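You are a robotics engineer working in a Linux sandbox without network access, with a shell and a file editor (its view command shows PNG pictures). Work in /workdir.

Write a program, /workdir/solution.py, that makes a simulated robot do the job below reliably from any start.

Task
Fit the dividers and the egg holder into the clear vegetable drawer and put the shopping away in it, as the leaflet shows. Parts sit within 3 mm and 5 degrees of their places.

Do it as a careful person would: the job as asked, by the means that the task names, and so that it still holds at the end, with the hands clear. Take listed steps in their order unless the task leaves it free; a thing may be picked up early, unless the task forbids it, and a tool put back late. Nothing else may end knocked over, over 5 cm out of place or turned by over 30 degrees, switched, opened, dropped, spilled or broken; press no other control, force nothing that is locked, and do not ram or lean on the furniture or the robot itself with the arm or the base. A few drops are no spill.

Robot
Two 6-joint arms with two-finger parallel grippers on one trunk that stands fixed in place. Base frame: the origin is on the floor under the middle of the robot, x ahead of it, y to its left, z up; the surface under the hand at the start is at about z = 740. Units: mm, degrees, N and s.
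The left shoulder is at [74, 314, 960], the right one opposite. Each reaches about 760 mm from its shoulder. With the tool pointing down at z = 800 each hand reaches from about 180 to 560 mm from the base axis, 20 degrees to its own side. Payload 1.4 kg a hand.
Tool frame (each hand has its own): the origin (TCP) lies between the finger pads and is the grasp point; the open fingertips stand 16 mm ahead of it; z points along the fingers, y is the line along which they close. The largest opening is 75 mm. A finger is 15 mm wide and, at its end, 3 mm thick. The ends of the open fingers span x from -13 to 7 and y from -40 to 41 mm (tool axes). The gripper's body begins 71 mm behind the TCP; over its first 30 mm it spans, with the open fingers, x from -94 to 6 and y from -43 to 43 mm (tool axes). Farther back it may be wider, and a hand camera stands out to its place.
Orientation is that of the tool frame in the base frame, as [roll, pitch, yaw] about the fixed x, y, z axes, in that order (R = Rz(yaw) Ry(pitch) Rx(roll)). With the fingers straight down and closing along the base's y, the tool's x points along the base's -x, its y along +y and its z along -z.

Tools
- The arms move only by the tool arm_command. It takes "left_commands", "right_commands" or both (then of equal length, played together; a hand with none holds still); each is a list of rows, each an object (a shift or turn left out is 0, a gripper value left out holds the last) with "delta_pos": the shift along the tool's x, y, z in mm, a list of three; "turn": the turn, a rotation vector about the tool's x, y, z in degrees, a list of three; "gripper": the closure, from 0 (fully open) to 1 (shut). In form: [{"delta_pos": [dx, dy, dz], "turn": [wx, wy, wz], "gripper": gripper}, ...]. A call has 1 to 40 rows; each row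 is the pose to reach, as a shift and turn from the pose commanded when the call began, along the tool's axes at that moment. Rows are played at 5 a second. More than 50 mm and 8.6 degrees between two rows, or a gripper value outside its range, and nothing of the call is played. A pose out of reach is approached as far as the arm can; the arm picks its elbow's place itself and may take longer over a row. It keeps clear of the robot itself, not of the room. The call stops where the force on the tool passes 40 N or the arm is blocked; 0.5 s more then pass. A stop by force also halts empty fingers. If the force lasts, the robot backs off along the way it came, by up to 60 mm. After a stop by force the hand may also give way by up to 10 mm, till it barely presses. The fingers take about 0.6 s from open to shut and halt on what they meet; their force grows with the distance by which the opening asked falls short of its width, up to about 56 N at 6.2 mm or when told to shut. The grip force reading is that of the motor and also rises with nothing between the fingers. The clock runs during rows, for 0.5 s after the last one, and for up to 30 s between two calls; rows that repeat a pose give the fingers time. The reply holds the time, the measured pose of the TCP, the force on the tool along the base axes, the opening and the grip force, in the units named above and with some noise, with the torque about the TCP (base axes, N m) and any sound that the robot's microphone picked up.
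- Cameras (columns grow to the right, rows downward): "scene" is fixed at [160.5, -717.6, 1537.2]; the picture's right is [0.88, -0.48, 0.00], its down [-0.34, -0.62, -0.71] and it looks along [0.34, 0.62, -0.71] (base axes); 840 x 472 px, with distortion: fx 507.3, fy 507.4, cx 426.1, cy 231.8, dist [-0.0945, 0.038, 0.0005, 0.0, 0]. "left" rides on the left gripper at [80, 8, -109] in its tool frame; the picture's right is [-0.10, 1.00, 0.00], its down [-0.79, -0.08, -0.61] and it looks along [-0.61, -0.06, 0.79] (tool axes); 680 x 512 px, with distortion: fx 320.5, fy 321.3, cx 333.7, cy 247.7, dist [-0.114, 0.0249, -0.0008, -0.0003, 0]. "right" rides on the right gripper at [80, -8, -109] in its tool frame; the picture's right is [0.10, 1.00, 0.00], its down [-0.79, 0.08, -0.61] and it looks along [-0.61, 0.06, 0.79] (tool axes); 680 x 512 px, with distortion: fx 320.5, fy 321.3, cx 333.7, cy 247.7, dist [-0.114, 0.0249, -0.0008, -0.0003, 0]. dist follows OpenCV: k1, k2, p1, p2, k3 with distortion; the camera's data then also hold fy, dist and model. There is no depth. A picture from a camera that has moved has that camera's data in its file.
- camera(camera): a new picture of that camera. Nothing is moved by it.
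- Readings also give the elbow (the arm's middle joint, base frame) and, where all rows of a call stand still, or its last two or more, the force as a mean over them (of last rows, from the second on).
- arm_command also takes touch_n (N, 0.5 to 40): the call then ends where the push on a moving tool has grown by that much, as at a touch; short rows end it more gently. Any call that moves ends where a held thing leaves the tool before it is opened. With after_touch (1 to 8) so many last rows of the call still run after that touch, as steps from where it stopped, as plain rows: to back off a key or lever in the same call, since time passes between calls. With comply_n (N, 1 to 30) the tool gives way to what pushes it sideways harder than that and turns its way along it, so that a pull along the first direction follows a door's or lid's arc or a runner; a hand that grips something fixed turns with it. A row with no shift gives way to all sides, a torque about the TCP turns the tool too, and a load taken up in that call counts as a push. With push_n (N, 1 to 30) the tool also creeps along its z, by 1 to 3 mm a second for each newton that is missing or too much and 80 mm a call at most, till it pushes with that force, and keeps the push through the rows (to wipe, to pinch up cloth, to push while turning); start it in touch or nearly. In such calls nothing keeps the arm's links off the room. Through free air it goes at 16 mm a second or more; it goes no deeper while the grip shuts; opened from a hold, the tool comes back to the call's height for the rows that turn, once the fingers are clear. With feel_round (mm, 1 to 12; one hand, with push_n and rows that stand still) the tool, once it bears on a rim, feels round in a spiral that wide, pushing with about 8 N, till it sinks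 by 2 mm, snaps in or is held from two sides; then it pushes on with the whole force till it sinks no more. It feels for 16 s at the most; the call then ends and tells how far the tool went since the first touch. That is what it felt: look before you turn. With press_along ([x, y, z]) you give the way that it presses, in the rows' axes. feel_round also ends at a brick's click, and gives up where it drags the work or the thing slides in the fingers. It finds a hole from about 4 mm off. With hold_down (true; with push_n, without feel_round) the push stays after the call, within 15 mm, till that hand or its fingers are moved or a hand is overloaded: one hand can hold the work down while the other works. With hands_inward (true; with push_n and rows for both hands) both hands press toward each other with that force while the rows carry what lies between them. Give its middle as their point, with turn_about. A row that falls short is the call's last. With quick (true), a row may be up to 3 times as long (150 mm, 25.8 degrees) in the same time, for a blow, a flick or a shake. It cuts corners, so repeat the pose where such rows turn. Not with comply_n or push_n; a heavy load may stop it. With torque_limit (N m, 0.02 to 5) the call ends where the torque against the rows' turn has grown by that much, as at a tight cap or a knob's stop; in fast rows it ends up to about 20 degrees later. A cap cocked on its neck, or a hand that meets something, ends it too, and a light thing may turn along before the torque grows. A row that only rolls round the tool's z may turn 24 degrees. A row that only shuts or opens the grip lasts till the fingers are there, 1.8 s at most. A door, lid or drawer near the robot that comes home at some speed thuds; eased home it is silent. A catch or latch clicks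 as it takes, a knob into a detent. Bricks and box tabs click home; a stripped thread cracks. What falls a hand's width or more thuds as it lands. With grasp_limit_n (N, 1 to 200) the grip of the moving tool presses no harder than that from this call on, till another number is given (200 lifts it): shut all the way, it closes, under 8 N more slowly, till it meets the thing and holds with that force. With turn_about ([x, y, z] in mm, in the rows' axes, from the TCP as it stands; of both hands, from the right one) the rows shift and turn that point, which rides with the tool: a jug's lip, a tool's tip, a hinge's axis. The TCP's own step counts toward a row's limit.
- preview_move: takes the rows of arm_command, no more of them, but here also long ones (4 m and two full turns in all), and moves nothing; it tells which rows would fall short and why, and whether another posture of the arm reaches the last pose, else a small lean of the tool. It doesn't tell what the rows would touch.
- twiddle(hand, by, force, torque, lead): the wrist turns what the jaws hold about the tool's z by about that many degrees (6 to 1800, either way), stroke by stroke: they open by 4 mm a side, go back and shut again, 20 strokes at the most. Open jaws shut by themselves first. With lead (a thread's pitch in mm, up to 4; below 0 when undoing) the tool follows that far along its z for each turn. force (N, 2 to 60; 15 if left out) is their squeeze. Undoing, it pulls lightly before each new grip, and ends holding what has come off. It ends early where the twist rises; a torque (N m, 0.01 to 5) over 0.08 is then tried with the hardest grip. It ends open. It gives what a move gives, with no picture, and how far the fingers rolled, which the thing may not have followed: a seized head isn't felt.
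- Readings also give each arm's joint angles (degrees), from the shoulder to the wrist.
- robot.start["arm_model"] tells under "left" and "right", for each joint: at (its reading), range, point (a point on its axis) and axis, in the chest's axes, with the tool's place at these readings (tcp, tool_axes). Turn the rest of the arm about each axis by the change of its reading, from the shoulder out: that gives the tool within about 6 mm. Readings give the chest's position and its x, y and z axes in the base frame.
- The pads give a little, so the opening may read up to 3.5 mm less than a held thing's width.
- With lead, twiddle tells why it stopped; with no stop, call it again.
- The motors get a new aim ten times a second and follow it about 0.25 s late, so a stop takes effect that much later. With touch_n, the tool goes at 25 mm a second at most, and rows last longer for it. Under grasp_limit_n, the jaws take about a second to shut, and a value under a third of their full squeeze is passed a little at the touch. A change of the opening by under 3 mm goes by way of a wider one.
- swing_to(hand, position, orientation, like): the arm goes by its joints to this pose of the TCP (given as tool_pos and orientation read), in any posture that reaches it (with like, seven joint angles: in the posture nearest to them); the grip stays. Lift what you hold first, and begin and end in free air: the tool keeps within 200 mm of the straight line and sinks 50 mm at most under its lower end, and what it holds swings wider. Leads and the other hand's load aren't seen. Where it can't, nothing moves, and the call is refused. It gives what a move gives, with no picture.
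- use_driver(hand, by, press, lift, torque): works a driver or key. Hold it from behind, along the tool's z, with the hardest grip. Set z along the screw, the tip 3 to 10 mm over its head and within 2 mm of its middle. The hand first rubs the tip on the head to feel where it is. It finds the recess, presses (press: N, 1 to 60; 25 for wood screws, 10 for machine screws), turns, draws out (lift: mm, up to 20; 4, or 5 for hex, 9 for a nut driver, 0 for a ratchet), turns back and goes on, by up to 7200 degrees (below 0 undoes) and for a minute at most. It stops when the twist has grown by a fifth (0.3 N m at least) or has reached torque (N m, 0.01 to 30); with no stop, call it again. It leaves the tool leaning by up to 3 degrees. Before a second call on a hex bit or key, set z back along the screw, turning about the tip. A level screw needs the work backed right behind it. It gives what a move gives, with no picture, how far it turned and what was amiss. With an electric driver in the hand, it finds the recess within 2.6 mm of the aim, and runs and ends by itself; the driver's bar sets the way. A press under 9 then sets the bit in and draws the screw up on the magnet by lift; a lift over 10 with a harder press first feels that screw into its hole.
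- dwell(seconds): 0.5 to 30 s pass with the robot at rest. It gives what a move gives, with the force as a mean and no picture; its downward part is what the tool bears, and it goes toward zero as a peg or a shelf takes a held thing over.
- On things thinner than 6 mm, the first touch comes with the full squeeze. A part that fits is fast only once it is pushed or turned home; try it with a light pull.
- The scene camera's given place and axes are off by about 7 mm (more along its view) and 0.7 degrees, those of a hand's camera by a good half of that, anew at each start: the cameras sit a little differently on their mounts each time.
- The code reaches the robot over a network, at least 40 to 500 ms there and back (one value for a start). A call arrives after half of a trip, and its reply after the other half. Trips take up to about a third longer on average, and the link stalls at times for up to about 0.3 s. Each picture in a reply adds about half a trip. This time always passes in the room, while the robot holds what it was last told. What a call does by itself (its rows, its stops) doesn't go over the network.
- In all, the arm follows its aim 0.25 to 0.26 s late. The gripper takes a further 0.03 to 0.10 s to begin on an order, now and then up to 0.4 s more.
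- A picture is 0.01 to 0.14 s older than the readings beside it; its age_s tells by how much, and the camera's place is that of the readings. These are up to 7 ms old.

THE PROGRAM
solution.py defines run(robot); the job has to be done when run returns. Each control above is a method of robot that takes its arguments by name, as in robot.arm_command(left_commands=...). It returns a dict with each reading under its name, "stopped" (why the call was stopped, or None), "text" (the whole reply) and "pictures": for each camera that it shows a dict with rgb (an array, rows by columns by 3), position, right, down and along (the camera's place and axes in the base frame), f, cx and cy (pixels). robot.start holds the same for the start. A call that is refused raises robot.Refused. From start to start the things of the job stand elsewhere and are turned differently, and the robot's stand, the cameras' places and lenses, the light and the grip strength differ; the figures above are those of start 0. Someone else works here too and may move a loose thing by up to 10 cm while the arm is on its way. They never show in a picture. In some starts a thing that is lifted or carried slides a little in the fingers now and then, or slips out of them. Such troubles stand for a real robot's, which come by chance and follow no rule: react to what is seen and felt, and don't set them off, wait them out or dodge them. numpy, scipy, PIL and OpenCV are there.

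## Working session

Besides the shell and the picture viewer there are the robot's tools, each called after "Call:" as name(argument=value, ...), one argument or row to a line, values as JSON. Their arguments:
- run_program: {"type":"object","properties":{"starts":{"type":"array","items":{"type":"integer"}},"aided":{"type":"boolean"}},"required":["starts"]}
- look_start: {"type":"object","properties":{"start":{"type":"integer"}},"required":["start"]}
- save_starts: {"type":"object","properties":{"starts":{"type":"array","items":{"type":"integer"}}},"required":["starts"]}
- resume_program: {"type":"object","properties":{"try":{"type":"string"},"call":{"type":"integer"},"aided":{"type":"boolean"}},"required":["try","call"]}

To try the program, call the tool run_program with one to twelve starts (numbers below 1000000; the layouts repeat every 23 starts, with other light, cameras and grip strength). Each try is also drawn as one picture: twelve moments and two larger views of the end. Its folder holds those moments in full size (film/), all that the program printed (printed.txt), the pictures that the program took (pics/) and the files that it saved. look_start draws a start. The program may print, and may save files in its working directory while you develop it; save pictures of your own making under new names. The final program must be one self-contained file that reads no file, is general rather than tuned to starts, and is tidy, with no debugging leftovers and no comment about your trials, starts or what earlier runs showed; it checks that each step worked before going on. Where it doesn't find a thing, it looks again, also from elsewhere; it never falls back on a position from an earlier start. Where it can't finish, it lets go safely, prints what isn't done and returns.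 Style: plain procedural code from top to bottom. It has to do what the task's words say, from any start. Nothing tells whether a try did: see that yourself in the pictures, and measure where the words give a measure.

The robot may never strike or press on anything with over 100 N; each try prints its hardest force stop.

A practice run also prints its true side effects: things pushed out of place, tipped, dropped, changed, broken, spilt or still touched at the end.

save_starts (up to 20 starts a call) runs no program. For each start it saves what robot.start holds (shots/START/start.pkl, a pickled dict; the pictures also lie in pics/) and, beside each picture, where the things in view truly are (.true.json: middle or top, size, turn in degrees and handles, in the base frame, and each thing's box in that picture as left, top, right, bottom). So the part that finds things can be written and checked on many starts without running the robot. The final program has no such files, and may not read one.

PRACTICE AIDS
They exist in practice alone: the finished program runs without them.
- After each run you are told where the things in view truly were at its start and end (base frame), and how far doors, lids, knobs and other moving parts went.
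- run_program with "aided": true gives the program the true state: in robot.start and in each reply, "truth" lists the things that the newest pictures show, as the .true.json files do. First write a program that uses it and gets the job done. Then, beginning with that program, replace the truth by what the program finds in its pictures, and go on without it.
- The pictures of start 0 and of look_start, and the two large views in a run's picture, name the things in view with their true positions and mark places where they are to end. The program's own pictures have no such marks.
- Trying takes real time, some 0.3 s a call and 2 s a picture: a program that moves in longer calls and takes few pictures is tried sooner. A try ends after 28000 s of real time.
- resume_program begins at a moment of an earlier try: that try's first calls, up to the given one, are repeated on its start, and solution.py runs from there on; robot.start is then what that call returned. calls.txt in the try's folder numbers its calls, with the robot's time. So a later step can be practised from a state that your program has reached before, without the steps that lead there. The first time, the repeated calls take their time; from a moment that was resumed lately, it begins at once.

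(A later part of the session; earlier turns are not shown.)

```bash
cd /workdir; for f in dev/t15.py dev/t14.py dev/both.sh dev/use.py dev/sub.py dev/replay.py dev/lib.py dev/sets.py; do echo "#### $f"; cat $f; done; ls dev; ls runs | tail -30
```

```text
#### dev/t15.py
exec(open('/workdir/dev/t14.py').read().rsplit('\nif __name__',1)[0])
def d2(p,g):
    if p is None: return 'NONE'
    k=p['best'][0]; rel=g['releases'][k]; tool=where(g['parent'])@rel@p['held']
    return '%s %.1f t%.0f l%.0f up%.0f (%.1f,%.1f,%.1f)'%(p['hand'][0],p['cost'],180-slant(tool),np.degrees(np.arcsin(tool[2,1])),rel[2,3]-g['rests'][k][2,3],*p['parts'])
def sim(n):
    load_sv(n); t=time.process_time()
    for names in [['long divider'],['short divider'],['cross divider 1','cross divider 2'],['egg holder']]+[all_named(s) for s in SHOPPING]:
        for nm in sorted(names,key=lambda m:min(norm((where(m)-where(h+' shoulder'))[:2,3]) for h in ARMS)):
            txt=''; worst=0
            for leg in range(3):
                g=goals_of(nm); p=plan_move(nm,g,30 if leg or is_part(nm) else 16); txt+=d2(p,g)
                if p is None and 'div' not in nm:
                    g=stopovers(nm); p=plan_move(nm,g,50); txt+=' -> relay '+d2(p,g)+' '; worst=max(worst,p['cost']+5 if p else 99)
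                    if p is None: THINGS[nm]['lost']=True; break
                    set_thing(nm,None,g['rests'][p['best'][0]],[0]*6); continue
                worst=max(worst,p['cost'] if p else 99)
                if p: set_thing(nm,g['parent'],g['rests'][p['best'][0]],[0]*6)
                break
            if worst>{'radish':15}.get(sort_of(nm),10): print('%d %-12s %s'%(n,nm,txt),flush=True)
    print(n,'cpu %.0f'%(time.process_time()-t),flush=True)
if __name__=='__main__':
    ns=sorted(SETS) if sys.argv[1]=='all' else sorted(SETS)[0::2] if sys.argv[1]=='even' else sorted(SETS)[1::2] if sys.argv[1]=='odd' else list(map(int,sys.argv[1].split(',')))
    for n in ns: sim(n)
#### dev/t14.py
exec(open('/workdir/dev/sets.py').read())
def load_sv(n):
    s,v=pickle.load(open('/workdir/dev/sv_%d.pkl'%n,'rb')); set_state(s)
def top(n,scale=.55,extra=None):
    im=np.full((int(700*scale),int(1400*scale),3),255,np.uint8)
    P=lambda p:(int((700-p[1])*scale),int((880-p[0])*scale))
    for nm in shaped_things():
        for pose,row in zip(*room_solids([nm])):
            if row[6]>15 and abs(row[3]-row[4])<1: cv2.circle(im,P(pose[:3,3]),int(row[3]*scale),{'egg':(0,100,160),'mandarin':(0,140,255)}.get(sort_of(nm),(255,0,0)),-1)
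            else: cv2.polylines(im,[np.array([P(p) for p in carry(pose,row[3:6]*np.array([[1,1,0],[1,-1,0],[-1,-1,0],[-1,1,0]]))])],True,(90,90,90),1)
        if sort_of(nm) in('egg','mandarin','bottle'): cv2.putText(im,nm[-1],(P(where(nm)[:3,3])[0]-4,P(where(nm)[:3,3])[1]+4),0,.4,(255,255,255),1)
    for h in ARMS:
        for r in (490,700): cv2.circle(im,P(where(h+' shoulder')[:3,3]),int(r*scale),(200,220,200),1)
    cv2.putText(im,'%d (%d)'%(n,n%23),(5,20),0,.6,(0,0,255),2); return im
if __name__=='__main__':
    ims=[]
    for n in sorted(SETS,key=lambda n:n%23):
        load_sv(n); out=[]
        for nm in shaped_things():
            if sort_of(nm) in SHOPPING:
                r=min(norm((where(nm)-where(h+' shoulder'))[:2,3]) for h in ARMS)
                if r>660: out.append('%s r%.0f'%(nm,r))
        print(n%23,n,out); ims.append(top(n,.36))
    sheet(ims,3)
#### dev/both.sh
export OMP_NUM_THREADS=1 OPENBLAS_NUM_THREADS=1; (python3 $1 even > /tmp/o1 2>&1 & python3 $1 odd > /tmp/o2 2>&1; wait); sort -s -n -k1,1 /tmp/o1 /tmp/o2
#### dev/use.py
def use(f): exec(open('/workdir/dev/%s.py'%f).read().rsplit('\nif __name__',1)[0],globals())
#### dev/sub.py
def sub(f,a,b):
    p='/workdir/dev/src/'+f; s=open(p).read(); assert s.count(a)==1,(f,s.count(a),a); open(p,'w').write(s.replace(a,b))
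def between_defs(f,a,b,new):
    p='/workdir/dev/src/'+f; s=open(p).read(); i=s.index(a); j=s.index(b,i+1) if b else len(s); open(p,'w').write(s[:i]+new+s[j:])
#### dev/replay.py
exec(open('/workdir/dev/lib.py').read())
import re
def load_run(run):
    d=glob.glob('/workdir/runs/%s*'%run)[0]; L=pickle.load(open(d+'/log.pkl','rb'))
    nums=sorted(int(os.path.basename(f).split('_')[0]) for f in glob.glob(d+'/pics/*.json'))
    L['dir']=d; L['nums']=nums[-len(L['views']):] if L['views'] else []
    return L
def set_state(s):
    THINGS.clear(); ARMS.clear()
    FILTER.update(mean=s['mean'].copy(),cov=s['cov'].astype(float))
    for h,a in s['arms'].items(): ARMS[h]={k:(v.copy() if hasattr(v,'copy') else v) for k,v in a.items()}
    for n,t in s['things'].items(): THINGS[n]=dict(t,kind=KINDS['fingers'] if 'fingers' in n else KINDS.get(sort_of(n)))
def get_view(L,k,state=True):
    v=L['views'][k]; cam=v['camera'].split()[0]
    if state: set_state(v['state'])
    f=glob.glob(L['dir']+'/pics/%03d_%s.*g'%(L['nums'][k],cam))[0]
    pic=dict(v['picture'],rgb=cv2.imread(f)[:,:,::-1].copy())
    view=make_view(cam,pic); view['number']=k
    return view
if __name__=='__main__' and len(sys.argv)>2 and sys.argv[0].endswith('replay.py'):
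    L=load_run(sys.argv[1]); ims=[]
    for k in map(int,sys.argv[2].split(',')):
        view=get_view(L,k); fits=track(view); DEBUG_FITS(view,fits)
        im=draw(view,fits,1.0,'nomask' not in sys.argv); cv2.putText(im,'v%d'%k,(5,20),0,.7,(255,255,255),2); ims.append(im)
    sheet(ims,int(sys.argv[3]) if len(sys.argv)>3 else 2)
#### dev/lib.py
import glob,pickle,sys,time,os
sys.path.insert(0,'/workdir/dev')
__OFFLINE__=1
for f in sorted(glob.glob('/workdir/dev/src/*.py')): exec(compile(open(f).read(),f,'exec'))
exec(open('/workdir/dev/debug.py').read())
np.set_printoptions(suppress=True,precision=2,linewidth=200)
from truth import truth
def true_things(i):
    out={};n={}
    for t in truth(i%23):
        nm={'vegetable drawer':'drawer','brown egg':'egg'}.get(t['name'],t['name']); c=t['centre']
        if nm not in KINDS: continue
        yaw=t['yaw']+{'drawer':90,'egg holder':90}.get(nm,180 if 'divider' in nm else 0)
        T=shift(c[0],c[1],t['foot_top_z'][0])@spin(Z,float(yaw))
        if nm=='drawer': T=T@shift(6,0,0)
        if nm in('egg','mandarin','cross divider'): n[nm]=n.get(nm,0)+1; nm+=' %d'%n[nm]
        out[nm]=T
    return out
def set_arms(e):
    for h in SIDE:
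        c=e['cmd'][h]; T=shift(*c[0]); T[:3,:3]=c[1]; ARMS[h]['aim']=T; take_reading(h,read_pose(e['state'],h)); ARMS[h]['opening']=e['state'][h+'_grip_width']
def draw(view,fits,s=1.0,mask=True):
    im=(255*(view['picture']['rgb'][:,:,::-1]/255.)**.7).astype(np.uint8)
    if mask: im[view['masked']]=(im[view['masked']]*.7+[40,0,0]).astype(np.uint8)
    im=cv2.resize(im,None,fx=s,fy=s,interpolation=cv2.INTER_CUBIC); txt=[]
    for n,f in fits.items():
        edges,outward,at,normal,scale,offset,close,rate=f['DEBUG']
        P=at+normal*(rate@f['change'])[:,None]
        for p,c in zip(P,close.max(1)):
            cv2.circle(im,tuple((((p+.5)*s-.5)*8).astype(int).tolist()),int(7),(0,255,0) if c>.3 else (0,0,255),-1,16,3)
        txt.append(('%s %.2f'%(n[:9],f['support']),P.mean(0)*s,f.get('good',1)))
    flip=view['camera']!='scene camera'
    if flip: im=np.ascontiguousarray(im[::-1,::-1])
    for t,p,g in txt:
        if flip: p=np.array(im.shape[1::-1])-p
        cv2.putText(im,t,(int(p[0])-30,int(p[1])),0,.4,(0,255,255) if g else (255,0,255),1,16)
    return im
def sheet(ims,cols=3,name='a'):
    h=max(i.shape[0] for i in ims); w=min(i.shape[1] for i in ims)
    ims=[cv2.resize(i,(w,int(i.shape[0]*w/i.shape[1])),interpolation=cv2.INTER_AREA) for i in ims]; h=max(i.shape[0] for i in ims)
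    ims=[cv2.copyMakeBorder(i,0,h-i.shape[0],0,0,0) for i in ims]
    while len(ims)%cols: ims.append(ims[0]*0)
    cv2.imwrite(f'/workdir/view/{name}.png',np.vstack([np.hstack(ims[k:k+cols]) for k in range(0,len(ims),cols)]))
#### dev/sets.py
exec(open('/workdir/dev/replay.py').read().split("if __name__")[0])
import json
SETS={}
for d in sorted(glob.glob('/workdir/runs/01[678]_start*')):
    SETS[int(d.split('start')[1])]=d
def load_set(n):
    """returns overview views, sweep views with the filter at its start"""
    d=SETS[n]
    if os.path.exists(d+'/log.pkl'):
        L=load_run(os.path.basename(d)+'$'*0) if len(glob.glob(d+'*'))==1 else None
    else: L=None
    js=sorted(glob.glob(d+'/pics/*.json'))
    if os.path.exists(d+'/log.pkl'):
        L=pickle.load(open(d+'/log.pkl','rb')); L['dir']=d
        nums=sorted(int(os.path.basename(f).split('_')[0]) for f in js); L['nums']=nums[-len(L['views']):]
        set_state(L['views'][0]['state'])
        for t in THINGS.values(): t.pop('wood',None)
        views=[]
        for k in range(17):
            for h,a in L['views'][k]['state']['arms'].items(): ARMS[h].update(joints=a['joints'].copy(),aim=a['aim'].copy(),opening=a['opening'])
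            views.append(get_view(L,k,False))
    else:
        start=pickle.load(open('/workdir/shots/%d/start.pkl'%n,'rb')); start_filter(start)
        parks={h:joints_for(h,moved(pointing(70.0*SIDE[h],15.0),(150,560*SIDE[h],1020))) for h in ARMS}
        js=[f for f in js if not os.path.basename(f).startswith('000')][:17]; views=[]
        for f in js:
            cam=os.path.basename(f).split('_')[1].split('.')[0]
            pic=json.load(open(f)); pic['rgb']=cv2.imread(f.replace('.json','.png'))[:,:,::-1].copy()
            for h in ARMS: ARMS[h].update(joints=parks[h],aim=forward(h,parks[h]))
            if cam in ARMS: ARMS[cam]['aim']=picture_pose(pic)@inverse(THINGS[cam+' camera']['base'])
            views.append(make_view(cam,pic)); views[-1]['number']=len(views)-1
    for h in ARMS: advance_arm(h,joints_for(h,moved(pointing(70.0*SIDE[h],15.0),(150,560*SIDE[h],1020))))
    return views[:1],views[1:]
all13.sh
ba.pkl
ba.py
ba2.py
ba_finger.py
base0.py
both.sh
build.py
cam.py
close0.pkl
debug.py
fake.py
fit0.py
kin.py
lay_0.pkl
lay_1.pkl
lay_10.pkl
lay_13.pkl
lay_17.pkl
lay_2.pkl
lay_20.pkl
lay_3.pkl
lay_6.pkl
lay_7.pkl
lay_8.pkl
lib.py
meas0.py
mont.py
plot.py
poses0.pkl
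poses3.pkl
poses7.pkl
prep.py
prep_006_0.pkl
prep_006_3.pkl
prep_006_7.pkl
prep_007_0.pkl
prep_011_1.pkl
prep_011_10.pkl
prep_011_13.pkl
prep_011_17.pkl
prep_011_2.pkl
prep_011_20.pkl
prep_011_6.pkl
prep_011_8.pkl
rectgrip.py
reg.py
reg2.py
reg3.py
reg4.py
regdata.pkl
replay.py
sets.py
show.py
src
sub.py
survey.py
sv_0.pkl
sv_2.pkl
sv_24.pkl
sv_3.pkl
sv_31.pkl
sv_33.pkl
sv_34.pkl
sv_35.pkl
sv_36.pkl
sv_37.pkl
sv_38.pkl
sv_39.pkl
sv_4.pkl
sv_40.pkl
sv_41.pkl
sv_42.pkl
sv_43.pkl
sv_44.pkl
sv_45.pkl
sv_5.pkl
sv_6.pkl
sv_7.pkl
sv_9.pkl
t1.py
t10.py
t11.py
t12.py
t13.py
t14.py
t15.py
t2.py
t3.py
t4.py
t5.py
t6.py
t7.py
t8.py
t9.py
truth.py
use.py
x_fric.py
x_sweep.py
011_start6
011_start8
012_start0
012_start1
013_start3
014_start3
015_start3
016_start0
016_start2
016_start3
016_start4
016_start5
016_start6
016_start7
016_start9
017_start24
017_start31
017_start33
017_start34
017_start35
017_start36
017_start37
017_start38
018_start39
018_start40
018_start41
018_start42
018_start43
018_start44
018_start45
```

```bash
cd /workdir; python3 dev/t14.py; du -sh runs; df -h /workdir | tail -1
```

```text
0 0 ['egg 4 r678']
1 24 []
2 2 ['mandarin 2 r672', 'mandarin 4 r685', 'egg 2 r667']
3 3 ['bottle 1 r669']
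4 4 []
5 5 ['rice cake 2 r691']
6 6 ['mandarin 1 r673', 'mandarin 3 r736']
7 7 ['mandarin 2 r682']
8 31 ['mandarin 3 r701', 'egg 5 r666']
9 9 ['bottle 1 r690']
10 33 ['bottle 2 r721']
11 34 []
12 35 []
13 36 ['mandarin 2 r735']
14 37 []
15 38 []
16 39 ['mandarin 2 r678']
17 40 []
18 41 ['bottle 1 r681']
19 42 []
20 43 ['mandarin 2 r683', 'mandarin 3 r739']
21 44 ['mandarin 3 r668']
22 45 ['mandarin 3 r730']
1.3G	runs
/dev/vda        252G  3.2G   79G   4% /
```

View /workdir/view/a.png

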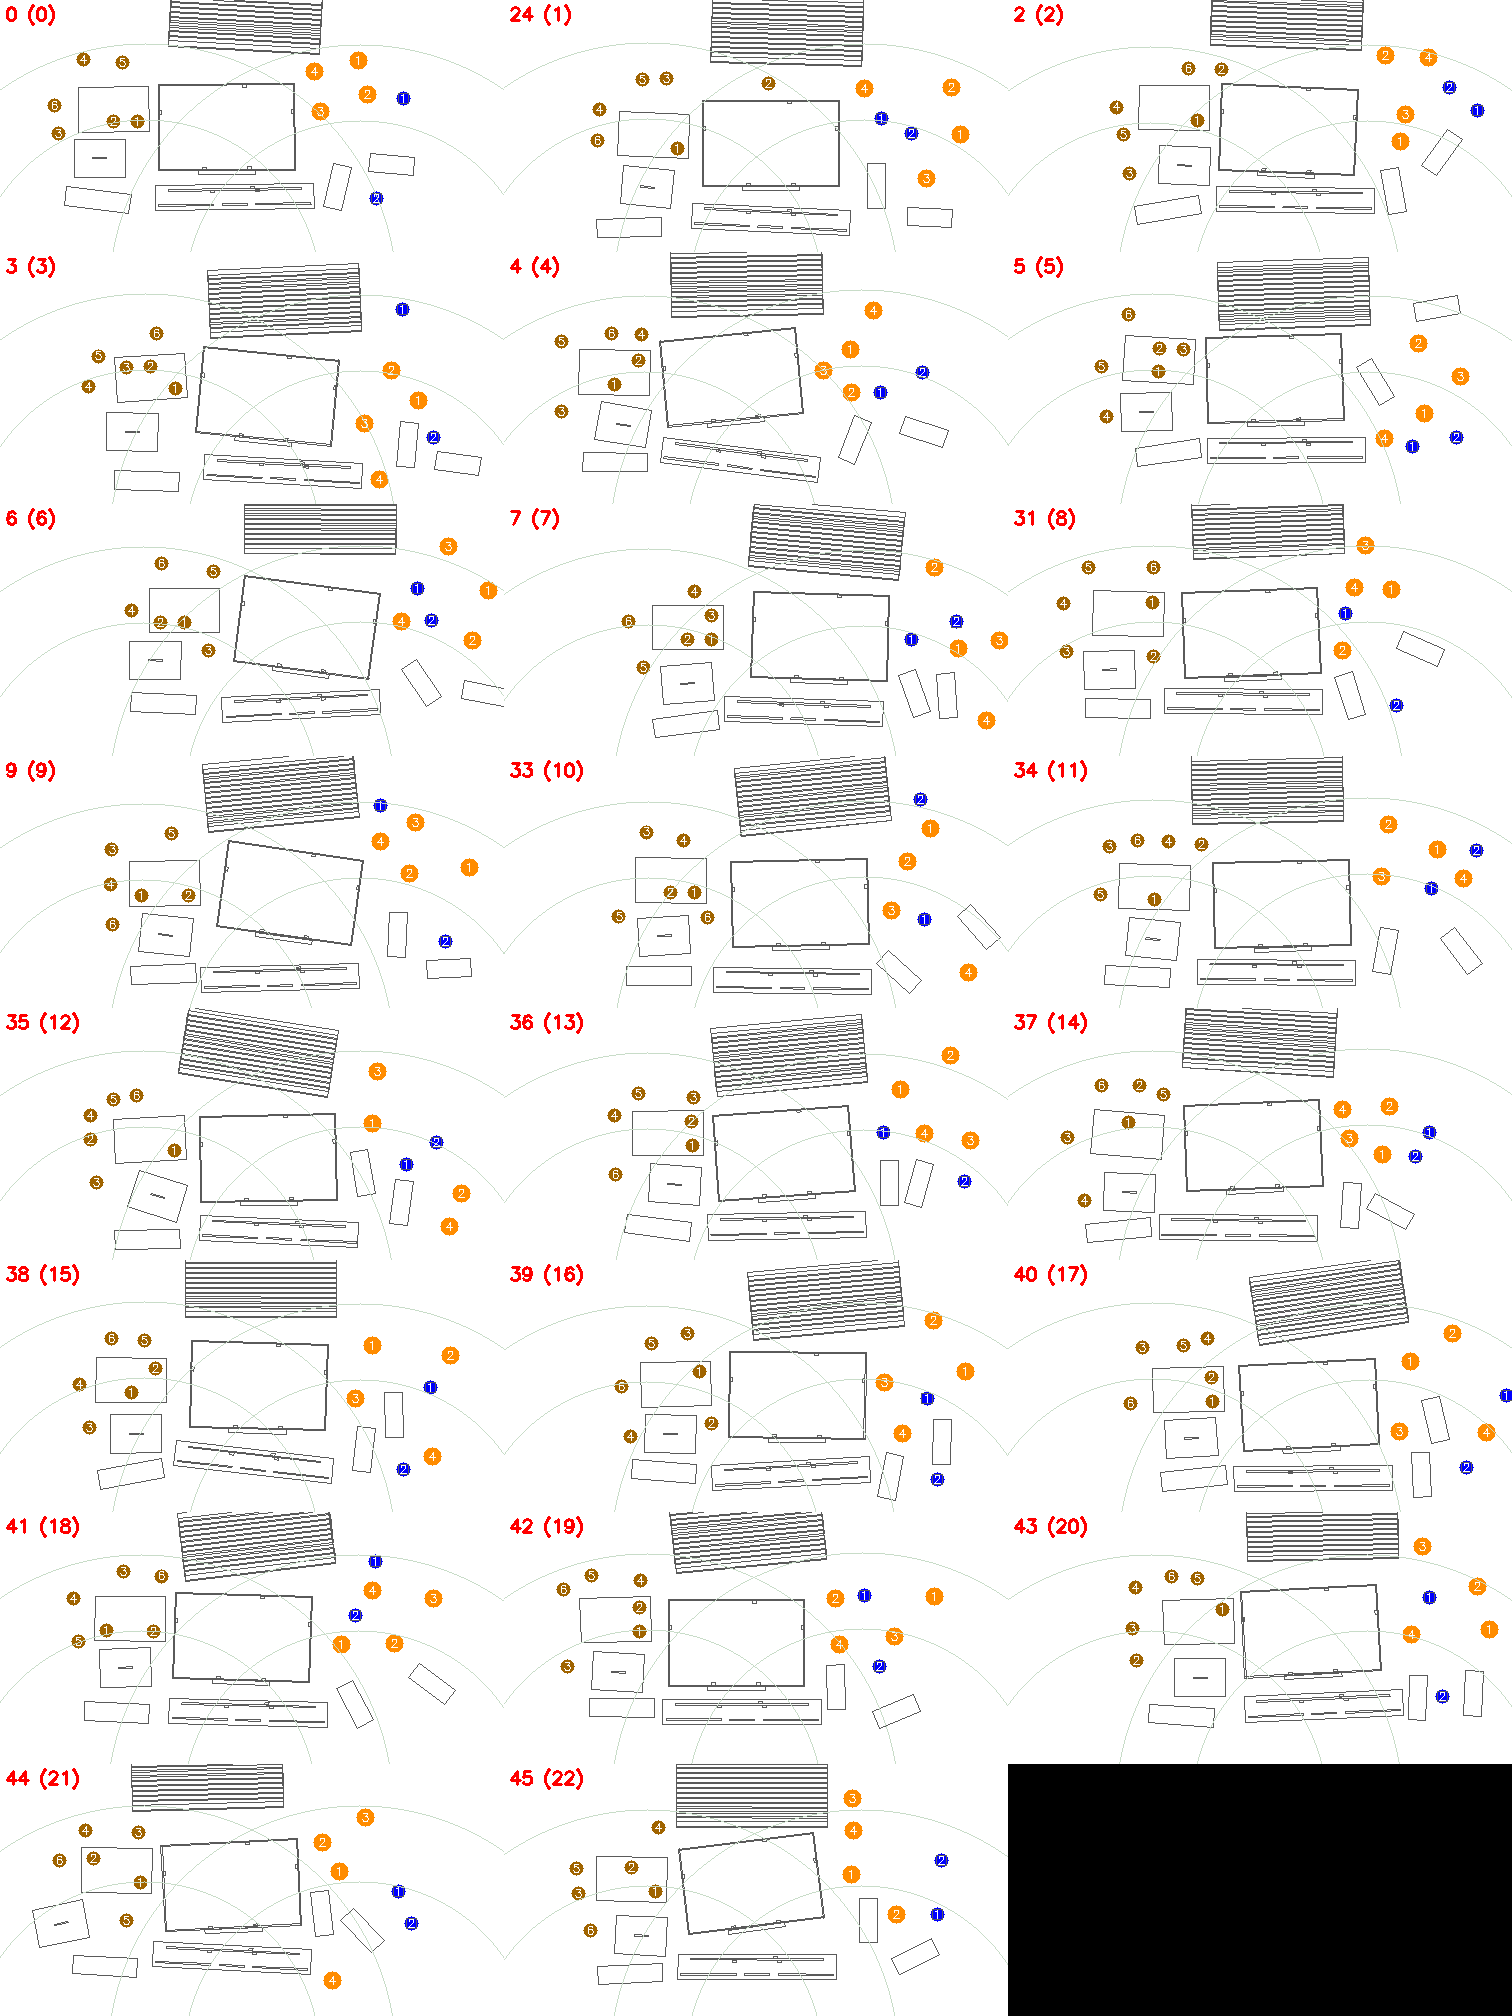

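```bash
cd /workdir; python3 - <<'E'
import re,glob,collections
for f in sorted(glob.glob('runs/016_start*/debug.txt')):
    c=collections.defaultdict(list)
    for l in open(f):
        m=re.match(r'  v(\d+) (\w):',l)
        if m and int(m[1])>16:
            for n,s,u,k in re.findall(r'!(\w+)=([\d.]+)/([\d.]+)/(\d+)',l):
                if float(s)<.3 and int(k)>=25: c[n].append('v%s%s:%s/%s'%(m[1],m[2],s[1:],k))
    print(f.split('/')[1], {n:(len(v),v[:3]) for n,v in c.items()})
E
cat dev/t13.py | head -40
```

```text
016_start0 {'rad1': (3, ['v61l:.24/30', 'v62l:.22/32', 'v90r:.24/32']), 'ric2': (1, ['v111r:.10/79'])}
016_start2 {'rad1': (2, ['v41r:.26/32', 'v116r:.26/58']), 'eggr': (1, ['v48l:.06/273']), 'man1': (1, ['v84r:.28/31']), 'man4': (1, ['v100r:.26/33'])}
016_start3 {'man2': (2, ['v90r:.16/30', 'v111l:.09/38']), 'rad1': (1, ['v94r:.27/28']), 'man3': (2, ['v94r:.22/30', 'v111l:.18/40']), 'drar': (1, ['v111l:.12/40']), 'lonr': (1, ['v111l:.07/73']), 'eggr': (1, ['v111l:.13/33']), 'egg2': (1, ['v111l:.13/28']), 'egg4': (1, ['v111l:.18/32']), 'egg5': (1, ['v111l:.08/33'])}
016_start4 {}
016_start5 {}
016_start6 {}
016_start7 {'lonr': (25, ['v19l:.10/128', 'v20r:.07/42', 'v21l:.09/142']), 'leat': (4, ['v51l:.26/37', 'v52l:.24/36', 'v53l:.23/34']), 'drar': (1, ['v52l:.25/67'])}
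016_start9 {}
exec(open('/workdir/dev/sets.py').read())
import io,contextlib,traceback
def compare(n):
    tr=true_things(n); pairs=[]
    A=where('drawer')@inverse(tr['drawer']) if 'drawer' in THINGS else np.eye(4)
    for nm,T in tr.items():
        c=[m for m in shaped_things() if sort_of(m)==sort_of(nm)]
        if c:
            m=min(c,key=lambda m:norm(where(m)[:3,3]-(A@T)[:3,3])); pairs.append((nm,T[:2,3],where(m)[:2,3]))
    P=np.array([p[1] for p in pairs]); Q=np.array([p[2] for p in pairs]); w=np.ones(len(P))
    for _ in range(4):
        p=P-np.average(P,0,w); q=Q-np.average(Q,0,w); a=np.arctan2((w*(p[:,0]*q[:,1]-p[:,1]*q[:,0])).sum(),(w*(p*q).sum(1)).sum())
        r=norm(p@np.array([[np.cos(a),np.sin(a)],[-np.sin(a),np.cos(a)]])-q); w=1/(1+(r/3)**2)
    want=['drawer','leaflet','rack','egg holder','carton']+[m for s in SHOPPING for m in all_named(s)]
    return 'shift %s turn %.1f median %.1f'%(np.round(Q.mean(0)-P.mean(0)),np.degrees(a),np.median(r)),{p[0]:round(x,1) for p,x in zip(pairs,r.tolist()) if x>3},'MISSING',[m for m in want if m not in shaped_things()]
if __name__=='__main__':
  ns=sorted(SETS) if sys.argv[1]=='all' else sorted(SETS)[0::2] if sys.argv[1]=='even' else sorted(SETS)[1::2] if sys.argv[1]=='odd' else list(map(int,sys.argv[1].split(',')))
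  for n in ns:
    o,v=load_set(n); t=time.process_time(); buf=io.StringIO()
    with contextlib.redirect_stdout(buf):
        try: recognise(v)
        except Exception: print(traceback.format_exc())
    open('/tmp/sv_%d.txt'%n,'w').write(buf.getvalue())
    print(n,'%.0fs'%(time.process_time()-t),*compare(n),'ERR' if 'Traceback' in buf.getvalue() else '',flush=True)
    pickle.dump((_state(),[(w['pose'],w['arms']) for w in v]),open('/workdir/dev/sv_%d.pkl'%n,'wb'))
```

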